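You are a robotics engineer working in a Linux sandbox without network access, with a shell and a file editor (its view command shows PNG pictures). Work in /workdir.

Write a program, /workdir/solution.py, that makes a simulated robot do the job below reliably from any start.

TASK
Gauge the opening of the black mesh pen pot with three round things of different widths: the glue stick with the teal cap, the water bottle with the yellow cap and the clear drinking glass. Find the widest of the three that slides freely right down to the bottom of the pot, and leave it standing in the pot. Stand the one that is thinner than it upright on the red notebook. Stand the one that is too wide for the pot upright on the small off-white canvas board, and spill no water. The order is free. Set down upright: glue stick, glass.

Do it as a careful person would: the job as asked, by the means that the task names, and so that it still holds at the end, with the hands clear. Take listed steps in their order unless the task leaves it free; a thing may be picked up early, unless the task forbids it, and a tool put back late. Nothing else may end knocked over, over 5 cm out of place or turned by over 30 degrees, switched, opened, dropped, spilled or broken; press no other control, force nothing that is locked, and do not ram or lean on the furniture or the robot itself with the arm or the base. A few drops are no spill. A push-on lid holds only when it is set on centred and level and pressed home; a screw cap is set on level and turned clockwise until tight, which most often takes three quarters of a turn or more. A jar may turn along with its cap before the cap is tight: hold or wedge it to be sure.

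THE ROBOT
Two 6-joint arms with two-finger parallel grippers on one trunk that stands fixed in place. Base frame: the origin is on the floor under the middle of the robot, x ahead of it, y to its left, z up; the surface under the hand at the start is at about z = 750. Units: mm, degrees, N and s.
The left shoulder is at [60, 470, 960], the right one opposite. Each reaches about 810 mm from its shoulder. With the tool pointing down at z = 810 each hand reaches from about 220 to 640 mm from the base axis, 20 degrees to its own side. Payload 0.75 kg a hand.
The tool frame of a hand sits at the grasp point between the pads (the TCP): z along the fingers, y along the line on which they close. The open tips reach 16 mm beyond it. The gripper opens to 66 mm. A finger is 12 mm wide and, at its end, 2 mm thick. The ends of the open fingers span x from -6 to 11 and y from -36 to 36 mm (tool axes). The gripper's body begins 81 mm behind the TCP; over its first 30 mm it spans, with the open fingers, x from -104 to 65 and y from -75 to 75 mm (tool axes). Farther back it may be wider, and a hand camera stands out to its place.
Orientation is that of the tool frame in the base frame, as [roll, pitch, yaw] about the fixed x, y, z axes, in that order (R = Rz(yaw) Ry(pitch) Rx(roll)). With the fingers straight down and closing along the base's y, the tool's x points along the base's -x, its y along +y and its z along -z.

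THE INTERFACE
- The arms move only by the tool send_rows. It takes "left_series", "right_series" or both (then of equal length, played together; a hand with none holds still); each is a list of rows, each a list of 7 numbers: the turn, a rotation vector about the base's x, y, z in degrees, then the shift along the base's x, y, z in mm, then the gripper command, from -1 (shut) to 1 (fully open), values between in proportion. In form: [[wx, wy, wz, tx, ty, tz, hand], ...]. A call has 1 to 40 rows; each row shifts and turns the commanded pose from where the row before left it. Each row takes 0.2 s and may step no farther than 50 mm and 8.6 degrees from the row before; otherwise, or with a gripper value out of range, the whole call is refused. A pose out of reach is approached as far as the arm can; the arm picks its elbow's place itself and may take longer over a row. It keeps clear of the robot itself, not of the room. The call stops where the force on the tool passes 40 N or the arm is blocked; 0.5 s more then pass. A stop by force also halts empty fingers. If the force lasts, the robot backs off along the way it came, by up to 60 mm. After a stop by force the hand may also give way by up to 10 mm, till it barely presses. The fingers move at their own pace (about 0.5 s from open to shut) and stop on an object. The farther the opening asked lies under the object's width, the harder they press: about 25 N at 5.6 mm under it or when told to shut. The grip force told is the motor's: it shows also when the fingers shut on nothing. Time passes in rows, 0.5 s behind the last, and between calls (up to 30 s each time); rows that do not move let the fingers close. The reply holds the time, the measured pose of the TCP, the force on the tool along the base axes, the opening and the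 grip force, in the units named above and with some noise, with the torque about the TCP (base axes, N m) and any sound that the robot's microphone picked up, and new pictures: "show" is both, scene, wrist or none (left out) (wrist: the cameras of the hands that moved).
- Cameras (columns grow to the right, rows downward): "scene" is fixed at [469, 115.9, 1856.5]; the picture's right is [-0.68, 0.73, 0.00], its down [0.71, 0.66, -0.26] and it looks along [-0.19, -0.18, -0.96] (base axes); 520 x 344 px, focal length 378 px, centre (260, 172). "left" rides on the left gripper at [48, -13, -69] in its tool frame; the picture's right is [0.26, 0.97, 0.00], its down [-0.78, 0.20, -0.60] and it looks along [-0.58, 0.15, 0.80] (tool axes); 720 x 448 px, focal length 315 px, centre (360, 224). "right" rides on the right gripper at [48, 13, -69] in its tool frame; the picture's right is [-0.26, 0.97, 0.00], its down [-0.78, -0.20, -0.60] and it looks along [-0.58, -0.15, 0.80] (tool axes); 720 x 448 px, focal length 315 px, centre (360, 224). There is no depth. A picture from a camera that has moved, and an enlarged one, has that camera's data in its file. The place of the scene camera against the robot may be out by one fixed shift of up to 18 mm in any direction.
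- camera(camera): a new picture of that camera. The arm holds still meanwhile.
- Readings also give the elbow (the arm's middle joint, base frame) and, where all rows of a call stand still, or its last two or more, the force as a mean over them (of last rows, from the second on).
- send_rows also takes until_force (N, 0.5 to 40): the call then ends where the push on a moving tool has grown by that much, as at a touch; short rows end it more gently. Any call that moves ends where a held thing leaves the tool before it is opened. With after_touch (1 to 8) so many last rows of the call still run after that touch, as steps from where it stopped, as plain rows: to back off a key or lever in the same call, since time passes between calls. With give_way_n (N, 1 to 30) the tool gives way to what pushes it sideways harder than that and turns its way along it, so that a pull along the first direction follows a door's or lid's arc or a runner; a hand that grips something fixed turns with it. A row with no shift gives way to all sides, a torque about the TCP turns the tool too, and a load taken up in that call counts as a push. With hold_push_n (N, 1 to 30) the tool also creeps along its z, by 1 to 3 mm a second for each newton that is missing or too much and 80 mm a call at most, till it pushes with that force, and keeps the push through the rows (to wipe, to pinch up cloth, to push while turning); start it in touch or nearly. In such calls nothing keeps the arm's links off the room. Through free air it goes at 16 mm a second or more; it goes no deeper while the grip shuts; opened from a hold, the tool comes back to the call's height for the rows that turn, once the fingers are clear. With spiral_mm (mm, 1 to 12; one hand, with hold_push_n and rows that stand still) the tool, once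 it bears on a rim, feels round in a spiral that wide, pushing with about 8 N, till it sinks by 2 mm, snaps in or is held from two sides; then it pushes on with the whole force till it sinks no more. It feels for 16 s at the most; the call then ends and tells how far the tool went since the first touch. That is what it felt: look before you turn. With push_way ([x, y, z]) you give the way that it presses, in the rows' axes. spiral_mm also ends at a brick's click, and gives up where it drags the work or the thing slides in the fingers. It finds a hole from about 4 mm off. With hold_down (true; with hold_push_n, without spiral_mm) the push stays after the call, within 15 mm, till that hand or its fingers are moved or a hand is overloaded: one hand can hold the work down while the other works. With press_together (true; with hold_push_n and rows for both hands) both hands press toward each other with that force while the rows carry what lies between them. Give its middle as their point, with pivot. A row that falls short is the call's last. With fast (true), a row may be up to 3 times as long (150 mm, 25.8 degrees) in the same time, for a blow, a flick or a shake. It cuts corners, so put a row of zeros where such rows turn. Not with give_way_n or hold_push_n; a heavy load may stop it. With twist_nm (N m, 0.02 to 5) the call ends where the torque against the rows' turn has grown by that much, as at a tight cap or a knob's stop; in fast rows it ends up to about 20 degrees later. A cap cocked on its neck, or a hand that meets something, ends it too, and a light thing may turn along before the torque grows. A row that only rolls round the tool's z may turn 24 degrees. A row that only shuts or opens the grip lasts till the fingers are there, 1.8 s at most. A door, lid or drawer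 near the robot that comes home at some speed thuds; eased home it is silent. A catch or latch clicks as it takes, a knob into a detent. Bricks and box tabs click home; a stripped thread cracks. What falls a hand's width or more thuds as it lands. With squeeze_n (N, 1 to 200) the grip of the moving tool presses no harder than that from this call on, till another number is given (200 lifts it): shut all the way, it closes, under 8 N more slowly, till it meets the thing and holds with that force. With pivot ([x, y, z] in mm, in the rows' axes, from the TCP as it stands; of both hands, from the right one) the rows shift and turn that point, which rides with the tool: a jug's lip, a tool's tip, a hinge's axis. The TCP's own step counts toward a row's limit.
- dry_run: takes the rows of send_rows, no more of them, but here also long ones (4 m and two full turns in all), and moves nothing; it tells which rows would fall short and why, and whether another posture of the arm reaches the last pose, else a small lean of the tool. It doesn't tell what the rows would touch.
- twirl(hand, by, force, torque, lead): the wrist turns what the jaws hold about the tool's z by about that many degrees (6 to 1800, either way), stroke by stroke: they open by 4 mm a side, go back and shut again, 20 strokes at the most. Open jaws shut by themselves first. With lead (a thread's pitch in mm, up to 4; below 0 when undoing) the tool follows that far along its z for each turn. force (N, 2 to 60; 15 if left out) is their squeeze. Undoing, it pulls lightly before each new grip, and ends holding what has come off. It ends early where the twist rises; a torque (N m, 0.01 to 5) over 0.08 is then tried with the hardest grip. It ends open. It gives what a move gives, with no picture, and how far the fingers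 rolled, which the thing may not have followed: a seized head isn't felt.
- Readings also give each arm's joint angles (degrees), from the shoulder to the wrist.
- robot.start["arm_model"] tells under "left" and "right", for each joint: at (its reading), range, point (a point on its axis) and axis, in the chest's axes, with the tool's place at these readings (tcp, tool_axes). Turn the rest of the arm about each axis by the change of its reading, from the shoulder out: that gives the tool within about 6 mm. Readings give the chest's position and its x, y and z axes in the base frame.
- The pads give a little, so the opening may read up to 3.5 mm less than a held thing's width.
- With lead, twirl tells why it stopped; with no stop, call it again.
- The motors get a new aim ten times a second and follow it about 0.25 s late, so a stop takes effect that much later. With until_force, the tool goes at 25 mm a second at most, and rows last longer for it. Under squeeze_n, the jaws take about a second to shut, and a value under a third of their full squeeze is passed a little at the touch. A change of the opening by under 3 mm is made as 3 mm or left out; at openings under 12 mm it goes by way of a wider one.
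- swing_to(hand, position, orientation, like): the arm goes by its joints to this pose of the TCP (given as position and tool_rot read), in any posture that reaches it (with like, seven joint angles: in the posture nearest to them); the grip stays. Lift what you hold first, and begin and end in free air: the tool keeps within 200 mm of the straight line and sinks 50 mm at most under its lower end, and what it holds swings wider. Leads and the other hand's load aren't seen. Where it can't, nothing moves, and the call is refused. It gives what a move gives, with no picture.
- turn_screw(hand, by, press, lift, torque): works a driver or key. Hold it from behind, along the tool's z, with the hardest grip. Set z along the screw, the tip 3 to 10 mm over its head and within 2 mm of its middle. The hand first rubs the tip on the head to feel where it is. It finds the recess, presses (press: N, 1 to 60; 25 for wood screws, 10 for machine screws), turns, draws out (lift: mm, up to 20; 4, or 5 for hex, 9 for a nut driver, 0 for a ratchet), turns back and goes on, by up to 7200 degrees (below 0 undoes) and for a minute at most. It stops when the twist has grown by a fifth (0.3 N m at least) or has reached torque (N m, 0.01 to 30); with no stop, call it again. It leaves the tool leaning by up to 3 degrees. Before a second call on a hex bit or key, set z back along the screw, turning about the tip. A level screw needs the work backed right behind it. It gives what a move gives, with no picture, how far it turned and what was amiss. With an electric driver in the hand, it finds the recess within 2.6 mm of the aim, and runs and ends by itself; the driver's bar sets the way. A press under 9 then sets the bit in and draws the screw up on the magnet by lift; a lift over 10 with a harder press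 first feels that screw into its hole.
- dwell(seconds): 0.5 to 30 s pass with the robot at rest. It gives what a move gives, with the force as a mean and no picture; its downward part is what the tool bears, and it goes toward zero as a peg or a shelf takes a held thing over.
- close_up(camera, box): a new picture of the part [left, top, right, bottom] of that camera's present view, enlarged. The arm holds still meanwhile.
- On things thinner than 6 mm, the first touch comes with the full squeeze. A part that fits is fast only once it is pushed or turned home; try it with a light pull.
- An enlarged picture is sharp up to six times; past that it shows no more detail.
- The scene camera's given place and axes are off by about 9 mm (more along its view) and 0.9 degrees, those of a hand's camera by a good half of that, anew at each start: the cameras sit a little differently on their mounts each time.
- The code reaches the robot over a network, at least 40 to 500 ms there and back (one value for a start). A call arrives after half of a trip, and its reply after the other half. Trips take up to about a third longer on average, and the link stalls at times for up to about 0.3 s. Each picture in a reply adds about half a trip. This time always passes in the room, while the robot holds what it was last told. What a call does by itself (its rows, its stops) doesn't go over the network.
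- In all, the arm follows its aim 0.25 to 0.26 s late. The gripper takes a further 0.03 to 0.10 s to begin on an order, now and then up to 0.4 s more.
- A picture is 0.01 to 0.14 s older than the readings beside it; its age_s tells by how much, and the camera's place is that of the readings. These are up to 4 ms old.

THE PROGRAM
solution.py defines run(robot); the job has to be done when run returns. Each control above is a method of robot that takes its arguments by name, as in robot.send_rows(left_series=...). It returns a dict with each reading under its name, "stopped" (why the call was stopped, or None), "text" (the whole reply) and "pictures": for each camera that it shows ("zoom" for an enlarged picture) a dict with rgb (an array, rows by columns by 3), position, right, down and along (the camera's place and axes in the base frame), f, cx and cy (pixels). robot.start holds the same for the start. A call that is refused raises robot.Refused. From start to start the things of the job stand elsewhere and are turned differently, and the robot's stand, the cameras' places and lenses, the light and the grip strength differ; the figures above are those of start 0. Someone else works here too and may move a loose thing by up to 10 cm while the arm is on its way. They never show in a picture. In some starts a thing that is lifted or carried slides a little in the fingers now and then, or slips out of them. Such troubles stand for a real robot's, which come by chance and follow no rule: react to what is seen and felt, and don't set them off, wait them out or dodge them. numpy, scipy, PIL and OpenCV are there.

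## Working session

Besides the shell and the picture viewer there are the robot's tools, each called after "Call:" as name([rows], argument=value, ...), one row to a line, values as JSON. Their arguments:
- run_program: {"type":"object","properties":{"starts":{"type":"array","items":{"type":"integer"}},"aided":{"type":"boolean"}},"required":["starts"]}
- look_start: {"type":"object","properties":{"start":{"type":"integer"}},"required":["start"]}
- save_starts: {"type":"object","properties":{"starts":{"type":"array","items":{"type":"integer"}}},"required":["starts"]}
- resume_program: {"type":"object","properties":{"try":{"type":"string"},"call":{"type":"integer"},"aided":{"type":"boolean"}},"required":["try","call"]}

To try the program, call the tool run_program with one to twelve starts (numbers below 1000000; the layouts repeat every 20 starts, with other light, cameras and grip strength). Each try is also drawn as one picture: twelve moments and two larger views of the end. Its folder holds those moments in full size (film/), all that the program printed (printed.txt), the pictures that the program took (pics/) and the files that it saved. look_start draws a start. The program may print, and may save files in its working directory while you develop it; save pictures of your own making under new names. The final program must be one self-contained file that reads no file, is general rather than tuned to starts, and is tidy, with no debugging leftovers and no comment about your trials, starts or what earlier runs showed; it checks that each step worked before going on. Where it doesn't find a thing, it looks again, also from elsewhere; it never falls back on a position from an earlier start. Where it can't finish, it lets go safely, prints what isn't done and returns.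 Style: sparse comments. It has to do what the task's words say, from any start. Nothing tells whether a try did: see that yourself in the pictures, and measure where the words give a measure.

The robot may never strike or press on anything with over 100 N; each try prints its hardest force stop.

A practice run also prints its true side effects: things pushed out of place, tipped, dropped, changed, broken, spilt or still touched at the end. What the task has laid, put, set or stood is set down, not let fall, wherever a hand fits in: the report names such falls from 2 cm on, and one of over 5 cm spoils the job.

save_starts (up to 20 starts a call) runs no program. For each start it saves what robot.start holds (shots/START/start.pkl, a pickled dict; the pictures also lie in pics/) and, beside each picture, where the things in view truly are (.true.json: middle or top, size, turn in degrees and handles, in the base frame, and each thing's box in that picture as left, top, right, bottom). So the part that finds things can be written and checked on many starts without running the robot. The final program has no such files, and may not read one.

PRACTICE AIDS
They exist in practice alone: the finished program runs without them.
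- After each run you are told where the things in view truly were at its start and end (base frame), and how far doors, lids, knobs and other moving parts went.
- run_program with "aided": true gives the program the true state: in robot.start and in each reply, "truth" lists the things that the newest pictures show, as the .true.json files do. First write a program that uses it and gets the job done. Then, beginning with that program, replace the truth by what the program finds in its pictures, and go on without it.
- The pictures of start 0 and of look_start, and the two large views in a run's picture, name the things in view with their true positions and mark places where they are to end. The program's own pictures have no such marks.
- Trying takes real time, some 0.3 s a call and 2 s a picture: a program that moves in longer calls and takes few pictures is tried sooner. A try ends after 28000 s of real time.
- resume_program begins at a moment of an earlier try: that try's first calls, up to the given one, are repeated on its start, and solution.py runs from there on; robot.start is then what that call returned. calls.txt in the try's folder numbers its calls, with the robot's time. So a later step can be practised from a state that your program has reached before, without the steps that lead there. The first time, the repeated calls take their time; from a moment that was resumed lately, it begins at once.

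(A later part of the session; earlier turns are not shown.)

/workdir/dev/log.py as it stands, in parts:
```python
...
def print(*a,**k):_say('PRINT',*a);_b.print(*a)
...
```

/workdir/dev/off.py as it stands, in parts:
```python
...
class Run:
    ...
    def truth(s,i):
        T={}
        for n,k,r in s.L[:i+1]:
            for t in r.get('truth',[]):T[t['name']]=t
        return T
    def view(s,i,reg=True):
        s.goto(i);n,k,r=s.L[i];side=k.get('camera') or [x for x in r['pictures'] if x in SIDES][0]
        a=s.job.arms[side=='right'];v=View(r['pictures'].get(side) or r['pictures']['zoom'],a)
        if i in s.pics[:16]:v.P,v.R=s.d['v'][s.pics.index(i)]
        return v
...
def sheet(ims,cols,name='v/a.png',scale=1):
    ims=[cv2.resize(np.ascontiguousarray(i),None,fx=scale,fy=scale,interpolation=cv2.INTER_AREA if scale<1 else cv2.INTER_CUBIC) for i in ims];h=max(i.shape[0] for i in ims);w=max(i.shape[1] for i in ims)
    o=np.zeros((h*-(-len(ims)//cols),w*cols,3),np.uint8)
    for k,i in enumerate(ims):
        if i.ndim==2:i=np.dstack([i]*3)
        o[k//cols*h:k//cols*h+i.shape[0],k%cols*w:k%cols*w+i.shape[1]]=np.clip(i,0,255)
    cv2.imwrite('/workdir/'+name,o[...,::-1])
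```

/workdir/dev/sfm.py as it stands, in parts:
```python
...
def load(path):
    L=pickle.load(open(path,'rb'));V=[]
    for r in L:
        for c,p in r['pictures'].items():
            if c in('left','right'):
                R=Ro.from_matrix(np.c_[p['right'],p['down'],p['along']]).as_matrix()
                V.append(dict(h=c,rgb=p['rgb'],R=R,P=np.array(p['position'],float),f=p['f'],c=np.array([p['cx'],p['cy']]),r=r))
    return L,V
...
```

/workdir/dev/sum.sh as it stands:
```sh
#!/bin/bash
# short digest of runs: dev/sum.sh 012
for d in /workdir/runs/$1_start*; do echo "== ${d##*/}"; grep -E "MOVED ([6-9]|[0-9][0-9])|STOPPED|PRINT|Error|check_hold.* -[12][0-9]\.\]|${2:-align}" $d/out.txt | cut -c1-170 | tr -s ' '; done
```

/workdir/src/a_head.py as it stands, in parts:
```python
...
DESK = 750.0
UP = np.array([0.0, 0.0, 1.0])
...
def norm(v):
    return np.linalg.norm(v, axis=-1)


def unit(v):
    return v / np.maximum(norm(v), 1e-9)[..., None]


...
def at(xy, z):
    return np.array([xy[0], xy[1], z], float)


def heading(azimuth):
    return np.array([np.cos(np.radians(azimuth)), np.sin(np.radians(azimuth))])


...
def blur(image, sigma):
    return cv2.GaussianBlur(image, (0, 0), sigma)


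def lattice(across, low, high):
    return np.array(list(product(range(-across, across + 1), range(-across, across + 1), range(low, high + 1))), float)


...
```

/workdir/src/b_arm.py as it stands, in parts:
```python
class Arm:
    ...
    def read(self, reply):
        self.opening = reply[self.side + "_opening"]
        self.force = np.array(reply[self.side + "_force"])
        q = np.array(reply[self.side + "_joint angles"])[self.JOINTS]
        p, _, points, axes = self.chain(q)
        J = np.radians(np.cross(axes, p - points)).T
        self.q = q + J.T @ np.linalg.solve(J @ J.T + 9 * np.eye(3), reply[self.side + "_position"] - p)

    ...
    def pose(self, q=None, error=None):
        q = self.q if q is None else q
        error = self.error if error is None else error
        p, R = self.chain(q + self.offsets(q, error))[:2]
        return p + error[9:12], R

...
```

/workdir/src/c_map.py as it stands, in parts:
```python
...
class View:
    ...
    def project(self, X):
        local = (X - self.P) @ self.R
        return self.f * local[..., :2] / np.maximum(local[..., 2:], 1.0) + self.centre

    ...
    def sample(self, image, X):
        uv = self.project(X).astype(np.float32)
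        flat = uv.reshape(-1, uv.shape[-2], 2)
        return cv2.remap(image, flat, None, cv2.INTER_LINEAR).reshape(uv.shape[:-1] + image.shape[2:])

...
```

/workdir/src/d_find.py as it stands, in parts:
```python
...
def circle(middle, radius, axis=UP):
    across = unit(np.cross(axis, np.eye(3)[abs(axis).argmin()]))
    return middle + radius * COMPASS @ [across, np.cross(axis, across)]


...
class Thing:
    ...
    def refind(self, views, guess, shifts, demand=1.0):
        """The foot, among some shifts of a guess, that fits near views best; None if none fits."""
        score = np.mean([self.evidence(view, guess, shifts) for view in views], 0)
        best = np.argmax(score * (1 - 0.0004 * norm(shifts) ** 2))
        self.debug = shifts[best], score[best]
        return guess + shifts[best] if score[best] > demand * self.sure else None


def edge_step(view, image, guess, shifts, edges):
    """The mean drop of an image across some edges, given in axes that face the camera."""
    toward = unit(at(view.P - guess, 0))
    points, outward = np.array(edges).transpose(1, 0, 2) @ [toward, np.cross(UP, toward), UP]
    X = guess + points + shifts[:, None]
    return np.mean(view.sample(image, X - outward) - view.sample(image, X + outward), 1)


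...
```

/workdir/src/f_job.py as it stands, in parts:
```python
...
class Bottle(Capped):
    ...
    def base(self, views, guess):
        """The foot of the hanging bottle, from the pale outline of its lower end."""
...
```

```bash
cd /workdir; dev/sum.sh 015
```

```text
== 015_start12
 363 c166 align right -> [ -2.7 3.7 -120.5] pot [-5. 0. 0.]0.22 base [-4. -4. 1.]0.56
== 015_start13
 405 c183 align right -> [ -2.5 -4.3 -120.2] pot [-2. -1. 0.]0.28 base [0. 2. 4.]0.37
 419 c192 check_hold right -> o 27.3 foot [472.5 61.5 867.5] [ -1. 1. -15.]0.03
 441 c205 align right -> [ -1.8 -0.4 -123. ] pot [-1. -3. 0.]0.28 base [2. 0. 3.]0.37
 463 c220 align right -> [ 0.9 -1.5 -123.4] pot [0. 0. 0.]0.28 base [0. 1. 3.]0.38
== 015_start15
 98 c41 check_hold right -> o 2.5 foot [ 429.9 -275.8 761.5] [ 1. -1. -17.]0.24
 101 c43 check_hold right -> o 2.5 foot [ 431.9 -275.7 775.7] [ 1. -1. -17.]0.25
 195 c85 STOPPED stopped in row 5 (left hand): the force on the tool passed its limit at 40 N (the readings are from after the stop); the commanded pose is now the mea
 195 c85 PRINT Looking again: a move was stopped (stopped in row 5 (left hand): the force on the tool passed its limit at 40 N (the readings are from after the stop); th
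 271 c117 ~ pot [449 109 750 0] MOVED 78
 289 c128 STOPPED stopped in row 5 (left hand): the force on the tool passed its limit at 40 N (the readings are from after the stop); the commanded pose is now the mea
 289 c128 PRINT Looking again: a move was stopped (stopped in row 5 (left hand): the force on the tool passed its limit at 40 N (the readings are from after the stop); th
 293 c131 STOPPED stopped in row 5 (left hand): the force on the tool passed its limit at 40 N (the readings are from after the stop); the commanded pose is now the me
 293 c131 PRINT Looking again: a move was stopped (stopped in row 5 (left hand): the force on the tool passed its limit at 40 N (the readings are from after the stop); th
 449 c201 align left -> [ 9.2 -2.3 -120.9] pot [ 0. -1. 0.]0.26 base [-8. -3. 5.]0.52
== 015_start16
 380 c172 align right -> [ 0.8 3.1 -114.7] pot [0. 1. 0.]0.22 base [ 1. -5. -3.]0.51
 410 c190 align right -> [ 0.1 2.7 -124. ] pot [-1. 2. 0.]0.21 base [-2. -1. 0.]0.49
== 015_start18
 95 c38 check_hold right -> o 3.6 foot [ 430.6 -142.4 774.9] [ 1. 1. -10.]0.24
 99 c40 check_hold right -> o 3.3 foot [ 421.9 -193.1 780. ] [ 1. 1. -10.]0.29
 102 c42 check_hold right -> o 3.3 foot [ 415.7 -242.8 778.6] [ 1. 1. -10.]0.29
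 106 c44 check_hold right -> o 3.3 foot [ 405.8 -291.8 777.2] [ 1. 1. -10.]0.29
 110 c46 check_hold right -> o 3.3 foot [ 399.2 -342.3 778.6] [ 1. 0. -10.]0.30
 368 c170 align right -> [ 7.4 8. -119.2] pot [-1. -1. 0.]0.23 base [ -7. -12. 3.]0.47
 395 c187 align right -> [ 6.8 9.6 -124.1] pot [2. 2. 0.]0.21 base [-6. -6. 2.]0.66
== 015_start19
 347 c166 align right -> [ -3.7 6.2 -111.2] pot [ 0. -1. 0.]0.25 base [ 4. -9. -7.]0.49
```

```bash
cd /workdir && cut -c1-150 runs/015_start15/out.txt | tr -s ' ' | sed -n '/c7[0-9] /,/c135 /p' | grep -v "TRUE\|TROUBLE"| head -40; python3 - <<'E'
exec(open('/workdir/dev/off.py').read())
r=Run('runs/015_start15')
for i in [80,81,82,83,84,85,86,87,125,126,127,128,129,130,131,132]:
    n,k,x=r.L[i]
    if 'left_force' in x:print(i,n,len(k.get('left_series',[])),np.array(x['left_position']),np.array(x['left_force']),np.array(x['left_joint angles']))
E
```

```text
81 send_rows 3 [ 301.7  296.4 1078.4] [ 8.3 -8.   5.9] [ 39.2 -24.6   0.  113.1  -5.5  71.7  23.1]
82 send_rows 18 [476.2 185.5 909.7] [-16.3  10.2  -1.3] [33.5 24.   0.  86.8  2.5 55.6 17.3]
83 send_rows 9 [529.2 118.6 893.9] [-29.1  22.8  -5.1] [36.8 56.1  0.  30.9  0.  91.8  4.5]
85 send_rows 8 [527.7 120.  882.2] [-23.1  17.5  -4.6] [36.8 55.9  0.  33.5  0.  89.9  4.5]
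86 send_rows 4 [527.7 119.5 883.4] [-22.1  15.4  -4.9] [36.9 55.9  0.  33.3  0.  90.   4.5]
87 send_rows 6 [510.2 123.9 877.4] [ 29.6 -23.4   0.5] [36.6 50.6  0.  44.7  2.7 85.  -3.7]
126 send_rows 10 [531.3 122.1 849.1] [-1.   0.2 -8.2] [36.6 56.7  0.  38.3 -0.5 84.   4.3]
128 send_rows 5 [530.4 121.8 850.7] [ 6.9 -4.8  1.8] [36.6 56.3  0.  38.8 -0.3 83.8  4.3]
129 send_rows 4 [532.4 120.1 841. ] [-29.4  22.5  -2.4] [36.6 58.3  0.  36.7 -0.3 84.3  4.3]
131 send_rows 5 [529.3 120.9 842. ] [-8.8  6.5 -1.6] [36.8 57.5  0.  38.  -0.4 84.1  4.2]
132 send_rows 4 [531.5 119.3 838.7] [ 20.9 -15.4   1.8] [36.8 57.6  0.  38.6 -0.4 82.7  4.2]
```

```bash
cd /workdir && for s in 13 18; do cut -c1-130 runs/015_start$s/out.txt | tr -s ' ' | sed -n '/pick water/,/release/p' | grep -v "TRUE\|TROUBLE\|check_hold\|carry\|watch"| head -48; echo; done
```

```text
 361 c161 pick water bottle right grasp -> [0. 2. 3.]0.10
 366 c162 ~ bottle [ 426 -132 800 1] 
 370 c164 ~ bottle [ 428 -132 860 1] 
 373 c166 ~ bottle [ 427 -131 868 1] 
 377 c168 ~ bottle [442 -68 868 1] 
 381 c170 ~ bottle [458 -2 866 1] 
 385 c172 ~ bottle [475 60 866 1] 
 385 c173 settle -> err [ 1.4 -0.4 -4.4] 0.3 calls 0
 396 c178 ~ bottle [473 57 854 2] 
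 398 c179 ~ bottle [472 57 866 1] 
 400 c180 ~ bottle [475 57 870 1] 
 402 c181 ~ bottle [472 56 865 1] 
 403 c182 ~ bottle [474 55 868 1] 
 405 c183 ~ bottle [475 56 870 2] 
 405 c183 settle -> err [ 1. -0.4 4.5] 0.5 calls 6
 405 c183 align right -> [ -2.5 -4.3 -120.2] pot [-2. -1. 0.]0.28 base [0. 2. 4.]0.37
 407 c185 ~ bottle [475 55 860 2] 
 409 c186 ~ bottle [475 56 850 1] 
 411 c187 ~ bottle [475 56 844 1] 
 413 c188 ~ bottle [473 57 843 2] 
 413 c188 lower right [472.5 59.1 754. ] -> 88.8 
 416 c189 ~ bottle [474 57 847 2] 
 416 c189 ~ pot [474 57 750 0] MOVED 4
 419 c191 ~ bottle [473 57 867 1] 
 421 c193 ~ bottle [476 58 874 2] 
 423 c195 ~ bottle [473 56 868 2] 
 423 c195 settle -> err [ 0.3 -1.2 -1.1] 0.2 calls 1
 430 c198 ~ bottle [471 55 869 2] 
 434 c201 ~ bottle [468 55 867 2] 
 436 c202 ~ bottle [469 56 872 2] 
 437 c203 ~ bottle [470 54 869 1] 
 439 c204 ~ bottle [470 56 873 1] 
 441 c205 ~ bottle [468 54 867 2] 
 441 c205 settle -> err [-1.6 -1.2 -2.7] 0.2 calls 6
 441 c205 align right -> [ -1.8 -0.4 -123. ] pot [-1. -3. 0.]0.28 base [2. 0. 3.]0.37
 443 c207 ~ bottle [468 53 864 2] 
 443 c207 lower right [465.3 56.2 754. ] -> 110.7 
 445 c208 ~ bottle [469 55 869 2] 
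 447 c211 settle -> err [-2.9 0.6 -0.5] 0.2 calls 0
 455 c214 ~ bottle [470 57 870 1] 
 457 c216 ~ bottle [469 54 865 1] 
 458 c217 ~ bottle [472 56 873 1] 
 460 c218 ~ bottle [471 54 868 1] 
 462 c219 ~ bottle [472 54 870 1] 
 463 c220 settle -> err [ 1. -0.4 0.6] 0.4 calls 5
 463 c220 align right -> [ 0.9 -1.5 -123.4] pot [0. 0. 0.]0.28 base [0. 1. 3.]0.38
 463 c221 ~ bottle [471 55 872 1] 
 466 c222 ~ bottle [469 53 866 0] 

 338 c154 pick water bottle right grasp -> [ 6. 5. -2.]0.11
 342 c155 ~ bottle [340 -36 800 1] 
 346 c157 ~ bottle [343 -34 862 0] 
 348 c159 ~ bottle [341 -34 877 1] 
 352 c161 ~ bottle [332 17 876 0] 
 355 c163 ~ bottle [321 74 873 1] 
 355 c164 settle -> err [-0.9 1.8 -2.6] 0.4 calls 0
 365 c167 ~ bottle [322 76 874 1] 
 367 c169 ~ bottle [328 81 871 1] 
 368 c170 ~ bottle [330 84 875 1] 
 368 c170 settle -> err [0.4 0.7 0.2] 0.2 calls 2
 368 c170 align right -> [ 7.4 8. -119.2] pot [-1. -1. 0.]0.23 base [ -7. -12. 3.]0.47
 371 c172 ~ bottle [331 83 866 1] 
 373 c173 ~ bottle [330 84 855 1] 
 375 c174 ~ bottle [329 83 845 1] 
 376 c175 ~ bottle [331 85 842 1] 
 376 c175 ~ pot [329 80 749 4] MOVED 4
 376 c175 lower right [337. 90.9 754. ] -> 80.6 
 379 c176 ~ bottle [330 87 863 1] 
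 379 c176 ~ pot [329 79 750 0] MOVED 1
 382 c178 ~ bottle [329 85 872 1] 
 384 c180 ~ bottle [324 70 873 1] 
 384 c181 settle -> err [ 2.5 -1.3 1.4] 0.2 calls 0
 393 c186 ~ bottle [328 79 877 1] 
 395 c187 ~ bottle [329 79 873 1] 
 395 c187 settle -> err [-0.1 0.5 -0.3] 0.2 calls 2
 395 c187 align right -> [ 6.8 9.6 -124.1] pot [2. 2. 0.]0.21 base [-6. -6. 2.]0.66
 397 c189 ~ bottle [331 77 865 1] 
 399 c190 ~ bottle [330 78 854 1] 
 401 c191 ~ bottle [329 80 844 1] 
 403 c192 ~ bottle [328 78 833 1] 
 405 c193 ~ bottle [328 77 824 1] 
 407 c194 ~ bottle [329 78 809 1] 
 409 c195 ~ bottle [330 80 804 1] 
 411 c196 ~ bottle [328 79 794 1] 
 413 c197 ~ bottle [328 79 782 1] 
 415 c198 ~ bottle [329 79 774 1] 
 416 c199 ~ bottle [327 79 767 1] 
 418 c200 ~ bottle [327 79 761 1] 
 420 c201 ~ bottle [330 81 761 0] 
 422 c202 ~ bottle [329 80 757 1] 
 423 c203 ~ bottle [328 79 754 1] 
 427 c205 lower right [337.1 86.8 754. ] -> -1.1 
 433 c207 release right -> 
```

```bash
cd /workdir && cat > dev/t11.py <<'E'
exec(open('/workdir/dev/off.py').read())
ims=[]
for path in sys.argv[1:]:
    r=Run(path);j=r.job
    n=[n for name,n,a in r.d['ev'] if name=='watch'][0];m=[n for name,n,a in r.d['ev'] if name=='pick' and 'bottle' in a][0]
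    for i in [i for i in r.pics if i<=n][-2:]:
        v=r.view(i);T=r.truth(i);c=at(T['pen pot']['centre'],860);u=v.project(c).astype(int)
        im=np.pad(v.rgb,((120,120),(120,120),(0,0)))[u[1]+40:u[1]+200,u[0]+40:u[0]+200][::-1,::-1]
        ims.append(cv2.resize((255*(im/255.)**0.7).astype(np.uint8),None,fx=2.4,fy=2.4,interpolation=cv2.INTER_CUBIC))
    v=r.view(m+2);u=v.project(v.arm.pose()[0]).astype(int)
    ims.append(cv2.resize(np.pad(v.rgb,((160,160),(160,160),(0,0)))[u[1]+64:u[1]+256,u[0]+64:u[0]+256][::-1,::-1].copy(),None,fx=2,fy=2))
sheet(ims,3)
E
python3 dev/t11.py runs/015_start13 runs/015_start18 runs/015_start16
```

```text
(no output)
```

View /workdir/v/a.png

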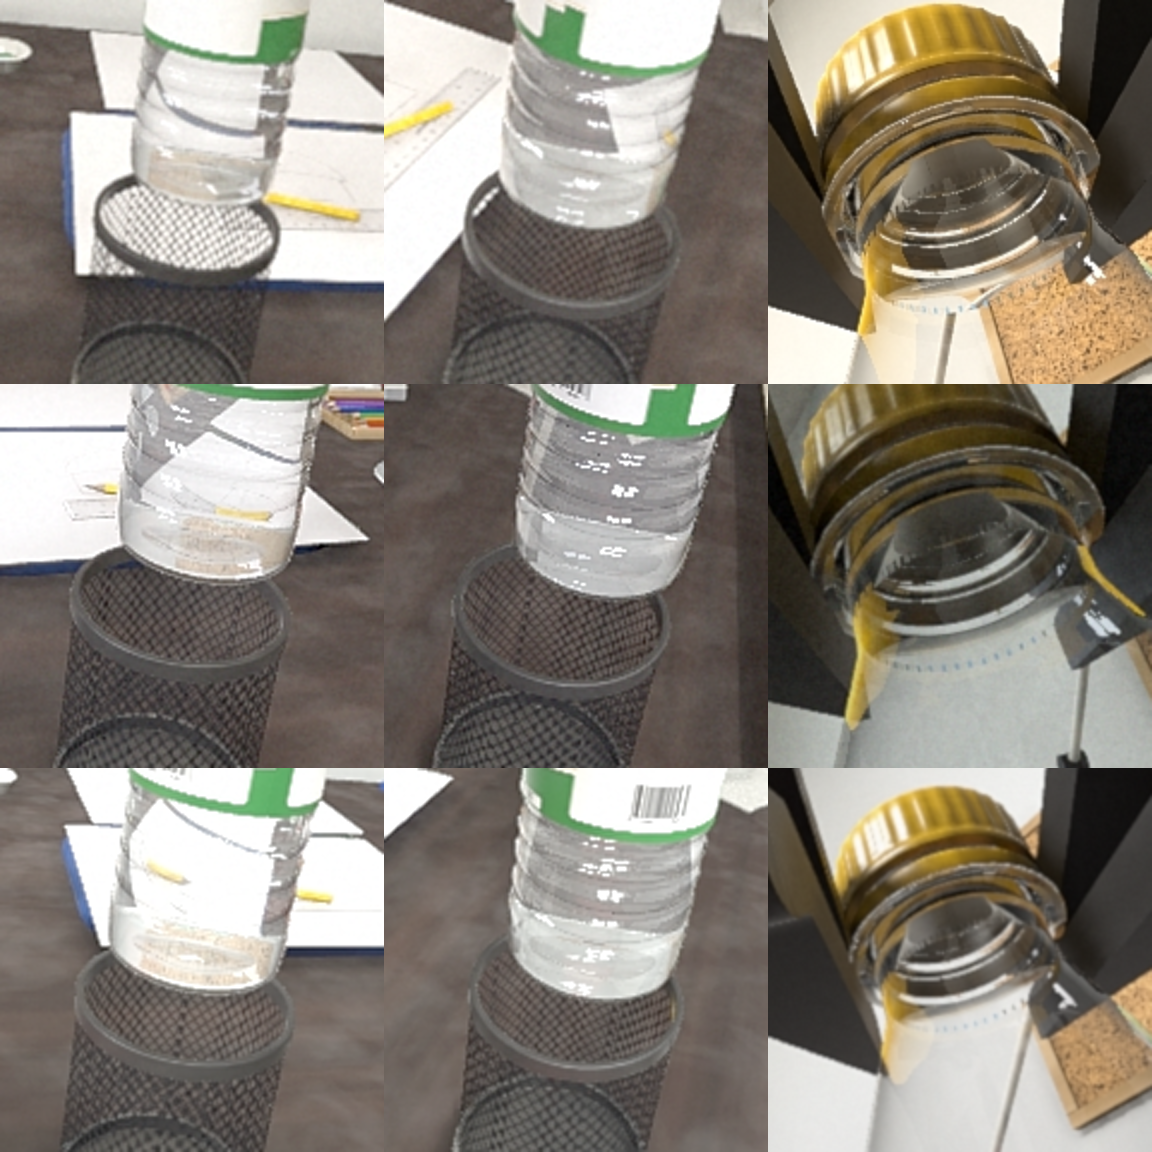

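```bash
cd /workdir && cat > dev/t12.py <<'E'
exec(open('/workdir/dev/off.py').read())
def estep(view,image,guess,shifts,edges,k):
    toward=unit(at(view.P-guess,0));points,outward=np.array(edges).transpose(1,0,2)@[toward,np.cross(UP,toward),UP];X=guess+points+shifts[:,None]
    return np.mean(np.tanh(abs(view.sample(image,X-outward)-view.sample(image,X+outward))/k),1)
for path in sorted(sum((glob.glob('runs/%s_*'%x) for x in sys.argv[1:]),[])):
    r=Run(path);j=r.job
    for n in [n for name,n,a in r.d['ev'] if name=='watch'][:3]:
        V=[r.view(i) for i in [i for i in r.pics if i<=n][-2:]];T=r.truth(n)
        c,l,p=(np.array(T[k]['centre']) for k in('water bottle','lid','pen pot'))
        if p[0]-c[0]>40:continue
        ax=unit(l-c);tb=c-106.5*ax;rel=(tb-p)[:2]
        pot=j.pot.refind(V,at(p,DESK),lattice(14,0,0),0.3);g=at(pot,tb[2])
        b0=j.bottle.base(V,g)
        sh=lattice(14,-10,10);Z=float(os.environ.get('Z',68));sc=0
        E=[(at(32*w,Z),-UP) for w in heading(np.arange(-80,81,10)).T]+[((0,s*32,z),(0,s,0)) for s in(1,-1) for z in Z+np.arange(1,5,0.5)]
        for v in V:
            R_,G,B=cv2.split(blur(v.rgb.astype(np.float32),0.6));sc=sc+edge_step(v,np.clip((G-np.maximum(R_,B))/(G+20),0,0.3),g,sh,E)
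        b1=g+sh[sc.argmax()];s1=sc.max()/2
        E=[((0,s*31.5,z),(0,s,0)) for s in(1,-1) for z in range(7,24,2)]+[(at(30*w,2),at(0.7*w,-0.7)) for w in heading(np.arange(-75,76,15)).T]
        sh=lattice(5,-3,3);sc=sum(estep(v,v.shade,b1,sh,E,0.3) for v in V)/2;b2=b1+sh[(sc*(1-0.004*norm(sh)**2)).argmax()]
        e=lambda b:np.r_[(b-pot)[:2]-rel,b[2]-tb[2]]
        print(path[5:],'rel',rel,'tilt',ax[:2]*57,'old',e(b0),'band',e(b1),'%.2f'%s1,'base',e(b2),'%.2f'%sc.max())
E
python3 dev/t12.py 014 015 | tr -s ' '
```

```text
014_start0 rel [-7.1 -5. ] tilt [1.1 0.6] old [2.1 1. 1. ] band [ 3.1 -2. -8. ] 0.09 base [ 2.1 1. -7. ] 0.71
014_start3 rel [-2. 3.] tilt [-0.6 0.6] old [ 1. 1. -1.] band [ 1. 2. -7.] 0.08 base [ 2. 2. -4.] 0.82
015_start12 rel [-0. -6.] tilt [0.6 0.6] old [3. 1. 1.] band [ 3. -2. -7.] 0.13 base [ 3. -3. -5.] 0.82
015_start13 rel [ 0. -2.] tilt [0. 1.1] old [3. 6. 4.] band [ 3. 0. -7.] 0.07 base [ 4. -2. -5.] 0.72
015_start13 rel [-3. -4.1] tilt [0. 1.6] old [4. 5.1 3. ] band [ 4. 1.1 -7. ] 0.07 base [ 5. -1.9 -4. ] 0.75
015_start13 rel [-3. -1.] tilt [-0.6 0.6] old [1. 3. 2.] band [-0. -2. -7.] 0.08 base [ 2. -4. -5.] 0.73
015_start15 rel [-10.1 3. ] tilt [2.2 0. ] old [ 1.1 -1. 5. ] band [ 3.1 -3. -1. ] 0.10 base [2.1 0. 2. ] 0.77
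015_start16 rel [-5. 3.] tilt [ 0.5 -1.1] old [ 4. -5. -2.] band [ 3. -4. -6.] 0.10 base [ 4. -3. -3.] 0.80
015_start16 rel [-4. -4.] tilt [ 0. -0.6] old [ 3. 1. -1.] band [ 2. -1. -7.] 0.11 base [ 3. -2. -4.] 0.86
015_start18 rel [-8. 1.] tilt [ 0.6 -0.6] old [ 0. -0. 2.] band [11. -7. -7.] 0.09 base [ 9. -7. -5.] 0.53
015_start18 rel [-7. -8.] tilt [ 0.5 -0.5] old [ 0. -1. 0.] band [ 12. -6. -10.] 0.08 base [10. -6. -8.] 0.49
015_start19 rel [0. 3.] tilt [0. 0.] old [ 3. -8. -7.] band [ 1. -1. -5.] 0.10 base [ 2. -1. -2.] 0.79
```

```bash
cd /workdir && cat >> dev/t12.py <<'E'
        if len(ims)<8 and any(x in path for x in ('13','18','16','19')) and path not in seen:
            seen.add(path)
            for v in V:
                u=v.project(pot+125*UP).astype(int);k=3
                im=cv2.resize((255*(v.rgb/255.)**0.7).astype(np.uint8),None,fx=k,fy=k,interpolation=cv2.INTER_CUBIC)
                for X,col in((circle(pot+96.5*UP,38.5),(255,0,255)),(circle(b1+Z*UP,32),(255,0,0)),(circle(b2+2*UP,30),(0,0,255)),(circle(b0+2*UP,30)[::2],(0,255,255))):
                    for q in (v.project(X)+0.5)*k-0.5:cv2.circle(im,tuple(int(round(x*4)) for x in q),4,col,-1,cv2.LINE_AA,2)
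                ims.append(im[max(k*(u[1]-65),0):k*(u[1]+85),k*(u[0]-60):k*(u[0]+60)][::-1,::-1])
sheet(ims,4)
E
sed -i '1a ims=[];seen=set()' dev/t12.py; Z=61 python3 dev/t12.py 015 | tr -s ' '
```

```text
015_start12 rel [-0. -6.] tilt [0.6 0.6] old [3. 1. 1.] band [ 3. -2. 0.] 0.13 base [ 4. -3. -2.] 0.83
015_start13 rel [ 0. -2.] tilt [0. 1.1] old [3. 6. 4.] band [3. 0. 0.] 0.07 base [ 4. -1. -2.] 0.73
015_start13 rel [-3. -4.1] tilt [0. 1.6] old [4. 5.1 3. ] band [4. 1.1 0. ] 0.07 base [ 5. -1.9 -2. ] 0.78
015_start13 rel [-3. -1.] tilt [-0.6 0.6] old [1. 3. 2.] band [-0. -2. 0.] 0.08 base [ 1. -3. -2.] 0.75
015_start15 rel [-10.1 3. ] tilt [2.2 0. ] old [ 1.1 -1. 5. ] band [ 3.1 -3. 6. ] 0.10 base [ 1.1 -1. 3. ] 0.79
015_start16 rel [-5. 3.] tilt [ 0.5 -1.1] old [ 4. -5. -2.] band [ 3. -4. 1.] 0.10 base [ 4. -3. -1.] 0.86
015_start16 rel [-4. -4.] tilt [ 0. -0.6] old [ 3. 1. -1.] band [ 2. -1. 0.] 0.11 base [ 3. -1. -2.] 0.85
015_start18 rel [-8. 1.] tilt [ 0.6 -0.6] old [ 0. -0. 2.] band [11. -7. 0.] 0.09 base [ 7. -6. -2.] 0.54
015_start18 rel [-7. -8.] tilt [ 0.5 -0.5] old [ 0. -1. 0.] band [12. -6. -3.] 0.08 base [ 8. -5. -5.] 0.50
015_start19 rel [0. 3.] tilt [0. 0.] old [ 3. -8. -7.] band [ 1. -1. 2.] 0.10 base [1. 0. 2.] 0.85
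```

View /workdir/v/a.png

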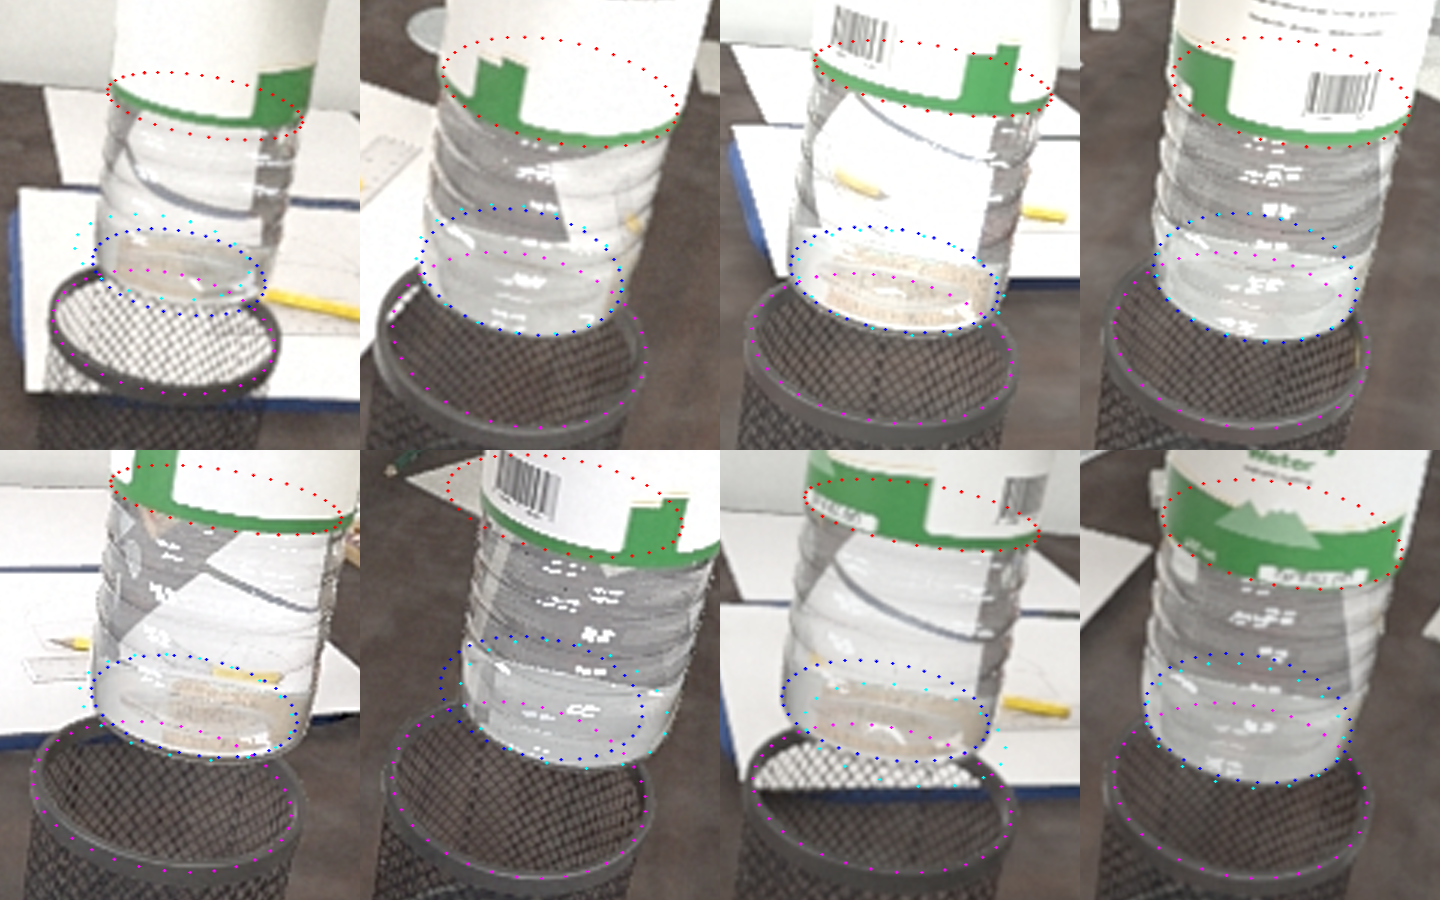

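```bash
cd /workdir && cat > dev/t13.py <<'E'
exec(open('/workdir/dev/off.py').read())
ims=[]
def flanks(view, foot, radius, heights, leans):
    """Steps of shade across the two flanks of a cylinder, by sideways shift, lean, flank and height."""
    side=unit(np.cross(UP,view.P-foot));shifts=np.arange(-16,16.1,0.5)
    s=shifts[:,None,None]+np.outer(np.radians(leans),heights)
    step=[view.sample(view.shade,foot+(s+k*(radius+1))[...,None]*side+heights[:,None]*UP)-view.sample(view.shade,foot+(s+k*(radius-1))[...,None]*side+heights[:,None]*UP) for k in(1,-1)]
    return side,shifts,np.array(step)
RP=float(os.environ.get('RP',39));RB=float(os.environ.get('RB',32))
for path in sorted(sum((glob.glob('runs/%s_*'%x) for x in sys.argv[1:]),[])):
    r=Run(path);j=r.job
    for n in [n for name,n,a in r.d['ev'] if name=='watch'][:3]:
        V=[r.view(i) for i in [i for i in r.pics if i<=n][-2:]];T=r.truth(n)
        c,l,p=(np.array(T[k]['centre']) for k in('water bottle','lid','pen pot'))
        if p[0]-c[0]>40:continue
        ax=unit(l-c);tb=c-106.5*ax;rel=(tb-p)[:2]
        pot=j.pot.refind(V,at(p,DESK),lattice(14,0,0),0.3);g=at(pot,tb[2]);A=[];b=[];o=''
        for v in V:
            side,sh,st=flanks(v,pot,RP,np.arange(15,90,2.),[0]);sc=np.tanh(st/0.2).mean((0,3))[:,0];sp=sh[sc.argmax()];o+=' p%.1f/%.2f'%(sp,sc.max())
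            leans=np.arange(-3,3.1,0.5);side,sh,st=flanks(v,g,RB,np.arange(6,135,2.),leans)
            sc=np.tanh(abs(ndimage.uniform_filter1d(st,5,axis=-1))/0.3).mean((0,3));i,k=np.unravel_index(sc.argmax(),sc.shape);o+=' b%.1f,%.1f/%.2f'%(sh[i],leans[k],sc.max())
            A.append(side[:2]);b.append(sh[i]-sp);o+=' e%.1f;'%(b[-1]-rel@side[:2])
            s=np.arange(-55,55,0.5);z=np.arange(260,0,-0.5);im=v.sample(v.rgb,pot+s[None,:,None]*side+z[:,None,None]*UP);im=(255*(im/255.)**0.7).astype(np.uint8)
            for q in(1,-1):
                for zz in range(15,90,8):cv2.circle(im,(int(round((sp+q*RP+55)*2)),int((260-zz)*2)),1,(255,0,255),-1)
                for zz in range(6,135,8):cv2.circle(im,(int(round((sh[i]+np.radians(leans[k])*zz+q*RB+55)*2)),int((260-zz-tb[2]+750)*2)),1,(255,0,0),-1)
            ims.append(im)
        print(path[5:],'err',np.linalg.lstsq(A,b)[0]-rel,o)
sheet(ims[4:8]+ims[12:16]+ims[18:20]+ims[22:24],6)
E
python3 dev/t13.py 014 015 | tr -s ' '
```

```text
014_start0 err [0.3 1.2] p0.0/0.58 b6.5,0.0/0.60 e-1.2; p-1.5/0.42 b5.5,-1.0/0.74 e-0.3;
014_start3 err [ 1.2 -0.6] p-1.5/0.65 b-4.0,-1.0/0.59 e1.0; p0.5/0.43 b-0.5,-0.5/0.65 e1.3;
015_start12 err [ 0.9 -1.9] p1.5/0.55 b8.5,-2.0/0.42 e1.4; p-2.0/0.35 b-2.0,-0.5/0.75 e-0.7;
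015_start13 err [-0.4 -0.4] p0.5/0.66 b3.0,-1.0/0.48 e0.5; p-3.0/0.34 b-2.0,-0.5/0.64 e0.5;
015_start13 err [ 2.3 -0.9] p-2.0/0.42 b0.0,-0.5/0.71 e-1.9; p1.0/0.66 b6.0,-1.5/0.54 e0.3;
015_start13 err [ 0.8 -2.5] p1.5/0.63 b5.5,-1.0/0.52 e2.2; p0.5/0.38 b3.5,-0.5/0.65 e-0.1;
015_start15 err [-0.4 -2.7] p-1.0/0.56 b-6.0,0.0/0.63 e2.2; p0.0/0.64 b-10.5,2.5/0.55 e-0.3;
015_start16 err [ 1.1 -1.1] p0.5/0.51 b0.0,1.0/0.45 e0.7; p-2.0/0.53 b1.5,0.0/0.74 e-0.9;
015_start16 err [ 1.8 -0.6] p-2.0/0.47 b1.0,0.5/0.79 e-1.7; p0.5/0.45 b5.5,0.5/0.42 e-0.1;
015_start18 err [-0.5 -1.4] p2.5/0.53 b6.5,-0.5/0.48 e1.4; p-0.5/0.36 b8.0,-0.5/0.71 e0.6;
015_start18 err [-0.8 -3.8] p-1.0/0.38 b8.0,-0.5/0.70 e1.2; p-1.0/0.38 b13.0,-0.5/0.54 e3.8;
015_start19 err [ 1.7 -1. ] p-0.5/0.53 b-3.0,0.5/0.47 e0.3; p-0.5/0.58 b-2.5,0.5/0.68 e-1.5;
```

View /workdir/v/a.png

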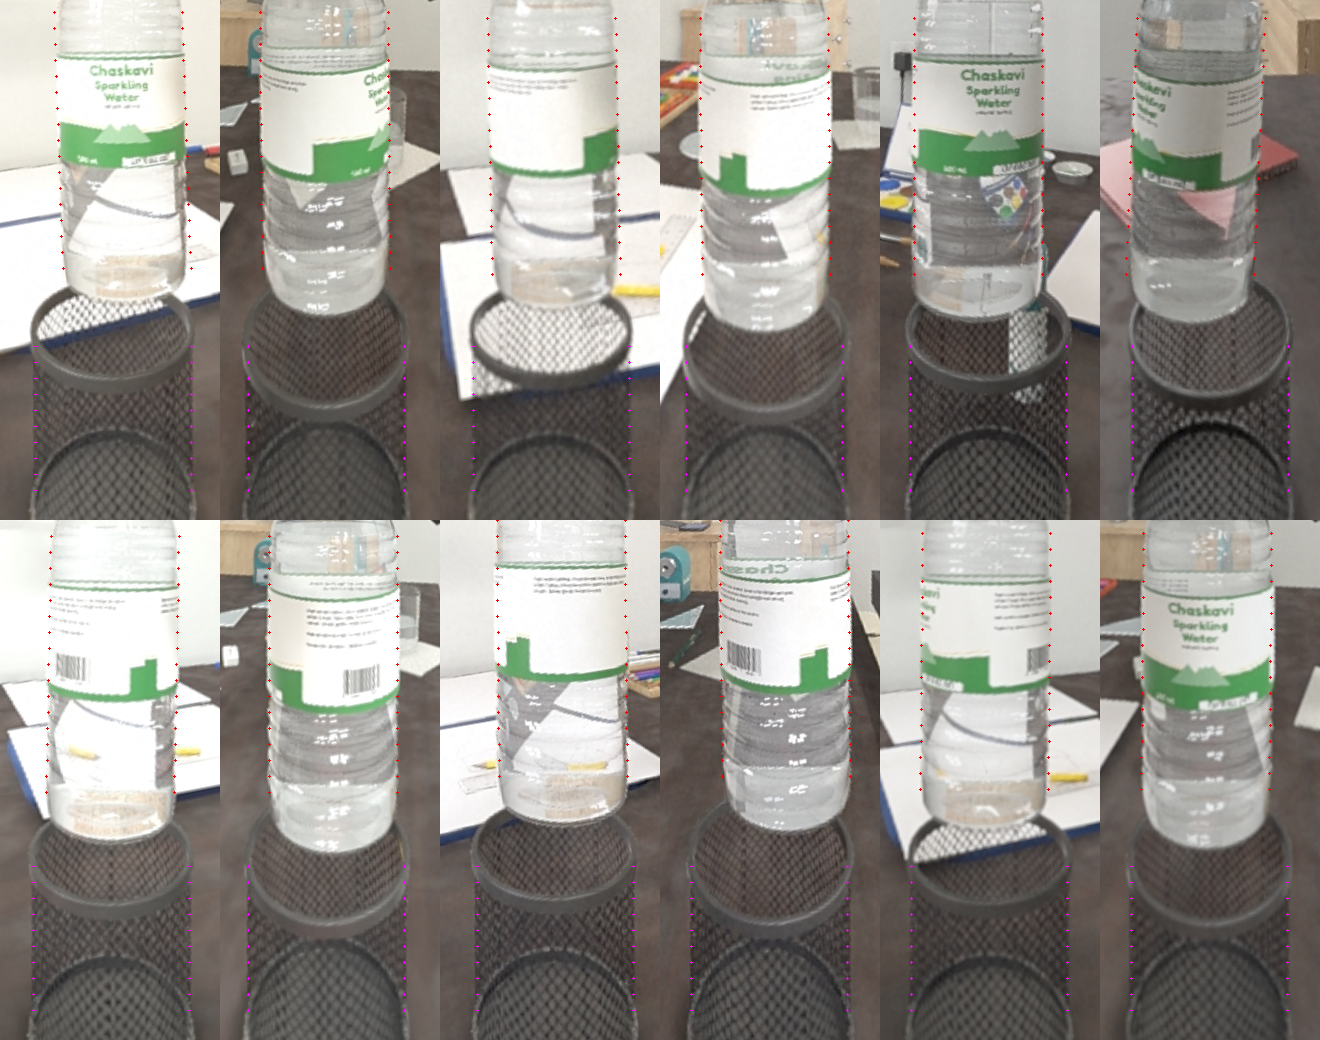

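```bash
cd /workdir && for x in "38.5 31" "39 31.5" "39.5 32" "38 30.5"; do set -- $x; RP=$1 RB=$2 python3 dev/t13.py 014 015 | python3 -c "
import sys,re,numpy as np
t=sys.stdin.read();e=np.array(re.findall(r' e(-?[\d.]+);',t),float);print('$x','rms %.2f max %.1f'%(np.sqrt((e**2).mean()),abs(e).max()),'pot %.3f'%np.array(re.findall(r' p\S+/(\S+)',t),float).mean(),'bottle %.3f'%np.array(re.findall(r' b\S+/(\S+)',t),float).mean())"; done
python3 - <<'E'
import pickle,glob,numpy as np
rows=[]
for p in sorted(glob.glob('/workdir/runs/01[2-5]_*')):
    L=pickle.load(open(p+'/log.pkl','rb'));R=[]
    for n,k,r in L:
        for s in('left','right'):
            if s+'_series' in k:R.append((r[s+'_joint angles'][3],np.linalg.norm(r[s+'_force'])))
    R=np.array(R);o=p[-11:]
    for a,b in((20,35),(35,42),(42,50),(50,60),(60,75),(75,100),(100,180)):
        m=(R[:,0]>=a)&(R[:,0]<b);o+='  %d:%s'%(a,'%2.0f'%R[m,1].max() if m.any() else ' -')
    print(o)
E
```

```text
38.5 31 rms 1.95 max 3.9 pot 0.421 bottle 0.564
39 31.5 rms 1.38 max 3.3 pot 0.500 bottle 0.596
39.5 32 rms 1.18 max 2.2 pot 0.596 bottle 0.602
38 30.5 rms 2.25 max 5.3 pot 0.397 bottle 0.525
/012_start0  20: -  35: -  42:23  50:26  60:28  75:23  100:34
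/012_start1  20: -  35: -  42:23  50:26  60:23  75:25  100:25
/012_start2  20: -  35: -  42:24  50:19  60:23  75:22  100:32
/012_start3  20: -  35: -  42:26  50:26  60:22  75:25  100:32
/012_start4  20: -  35: -  42:26  50:23  60:20  75:24  100:23
/012_start5  20: -  35: -  42:14  50:26  60:23  75:23  100:20
013_start10  20: -  35: -  42:28  50:22  60:27  75:22  100:20
013_start11  20: -  35: -  42:29  50:29  60:24  75:24  100:24
/013_start6  20: -  35: -  42:25  50:22  60:21  75:17  100:26
/013_start7  20: -  35: -  42:24  50:26  60:26  75:22  100:26
/013_start8  20: -  35: -  42:23  50:25  60:22  75:22  100:33
/013_start9  20: -  35: -  42:28  50:23  60:20  75:20  100:13
/014_start0  20: -  35: -  42:25  50:28  60:28  75:22  100:29
/014_start3  20: -  35: -  42:31  50:22  60:23  75:21  100:27
015_start12  20: -  35: -  42:26  50:25  60:22  75:19  100:26
015_start13  20: -  35: -  42:27  50:25  60:23  75:28  100:25
015_start15  20:38  35:37  42:38  50:31  60:26  75:25  100:23
015_start16  20: -  35: -  42:31  50:28  60:23  75:22  100:26
015_start18  20: -  35: -  42:29  50:26  60:23  75:23  100:27
015_start19  20: -  35: -  42:26  50:25  60:23  75:20  100:29
```

```bash
cd /workdir && cut -c1-170 runs/015_start15/out.txt | tr -s ' ' | grep -n "assess\|pot \[4\|choose\|confirm" | head -20; python3 - <<'E'
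exec(open('/workdir/dev/off.py').read())
r=Run('runs/015_start15')
for i in range(108,122):
    n,k,x=r.L[i];t=[t['centre'] for t in x.get('truth',[]) if t['name']=='pen pot']
    print(i,n,k.get('camera',''),x.get('time'),np.array(x.get('left_position',[])),np.array(x.get('right_position',[])),t)
E
```

```text
1: 48 c24 assess -> stick [524.2 126.1 750.3] ottle [420.9 -24.4 749.8] glass [ 373.1 -164. 750. ] n pot [366. 106.9 750. ] ebook [431. 452. 750.] board [ 455. -336. 
3: 48 c24 choose (glue stick glass water bottle) -> plan(glass 25 right cost 0.8) 
4: 76 c28 confirm right glass -> [ 379.1 -162. 750. ] [6. 2. 0.]0.32
5: 79 c30 confirm right glass -> [ 376.1 -160. 750. ] [-3. 2. -2.]0.28
30: 178 c80 assess -> stick [524. 126.1 751. ] ottle [420.6 -24.1 750.1] glass [ 456.1 -336.9 750. ] n pot [366.7 107. 750. ] ebook [435. 452. 750.] board [ 455. -336. 
32: 178 c80 choose (glue stick water bottle) -> plan(glue stick 23 left cost 0.0) 
33: 193 c84 confirm left glue stick -> [525. 126.1 751. ] [1. 0. 2.]0.29
38: 259 c115 assess -> stick [524.2 126.1 751.1] ottle [420.6 -24. 750. ] glass [ 456. -336.9 750. ] n pot [366.1 107. 750. ] ebook [435. 452. 750.] board [ 455. -336. 
40: 259 c115 choose (glue stick water bottle) -> plan(glue stick 23 left cost 0.0) 
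41: 271 c117 ~ pot [449 109 750 0] MOVED 78
42: 274 c119 confirm left glue stick -> [525.2 126.1 751.1] [1. 0. 1.]0.29
43: 276 c121 confirm left glue stick -> [525.2 126.1 751.1] [0. 0. 1.]0.31
44: 281 c123 ~ pot [447 110 750 0] MOVED 2
71: 372 c168 assess -> stick [527.2 123.4 750.5] ottle [420.6 -24.1 749.9] glass [ 456. -336.9 750. ] n pot [442. 111. 750.] ebook [435. 452. 750.] board [ 455. -336. 75
72: TRUE stick [531 123 750 1] book [441 451 750 0] bottle [425 -25 750 0] pot [447 110 750 0] glass [ 457 -337 752 1] board [ 459 -337 750 0]
73: 372 c168 choose (glue stick water bottle) -> plan(water bottle 22 left cost 0.0) 
75: 393 c174 confirm left water bottle -> [423.6 -24.1 749.9] [3. 0. 2.]0.34
76: 396 c176 confirm left water bottle -> [423.6 -24.1 749.9] [0. 0. 2.]0.34
114: 477 c216 ~ pot [448 108 750 0] MOVED 2
120: 550 c248 assess -> stick [527.1 123.2 751. ] ottle [443.4 103.8 754.3] glass [ 456. -336.9 750. ] n pot [442. 108.1 750. ] ebook [431. 452. 750.] board [ 455. -336. 
108 camera left None [] [] [[371.0, 106.0, 799.0]]
109 camera right None [] [] [[371.0, 106.0, 799.0]]
110 send_rows  249.7 [ 405.5  145.9 1068.1] [ 371.  -210.3 1089.1] [[371.0, 106.0, 799.0]]
111 camera left None [] [] [[371.0, 106.0, 799.0]]
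112 camera right None [] [] [[371.0, 106.0, 799.0]]
113 send_rows  258.6 [ 301.1  297.5 1078.6] [ 403.9 -148.7 1070.5] [[371.0, 106.0, 799.0]]
114 camera left None [] [] [[371.0, 106.0, 799.0]]
115 camera right None [] [] [[371.0, 106.0, 799.0]]
116 send_rows  265.1 [ 300.6  298.  1078.4] [ 404.8 -148.5 1070.7] [[371.0, 106.0, 799.0]]
117 send_rows  270.7 [427.3 172.4 891.8] [ 405.3 -148.4 1070.4] [[449.0, 109.0, 799.0]]
118 send_rows  273.5 [527.4 121.1 893.8] [ 405.5 -148.4 1070. ] [[449.0, 109.0, 799.0]]
119 camera left None [] [] [[449.0, 109.0, 799.0]]
120 send_rows  276.4 [528.2 120.7 864.4] [ 405.6 -148.4 1069.8] [[449.0, 109.0, 799.0]]
121 camera left None [] [] [[449.0, 109.0, 799.0]]
```

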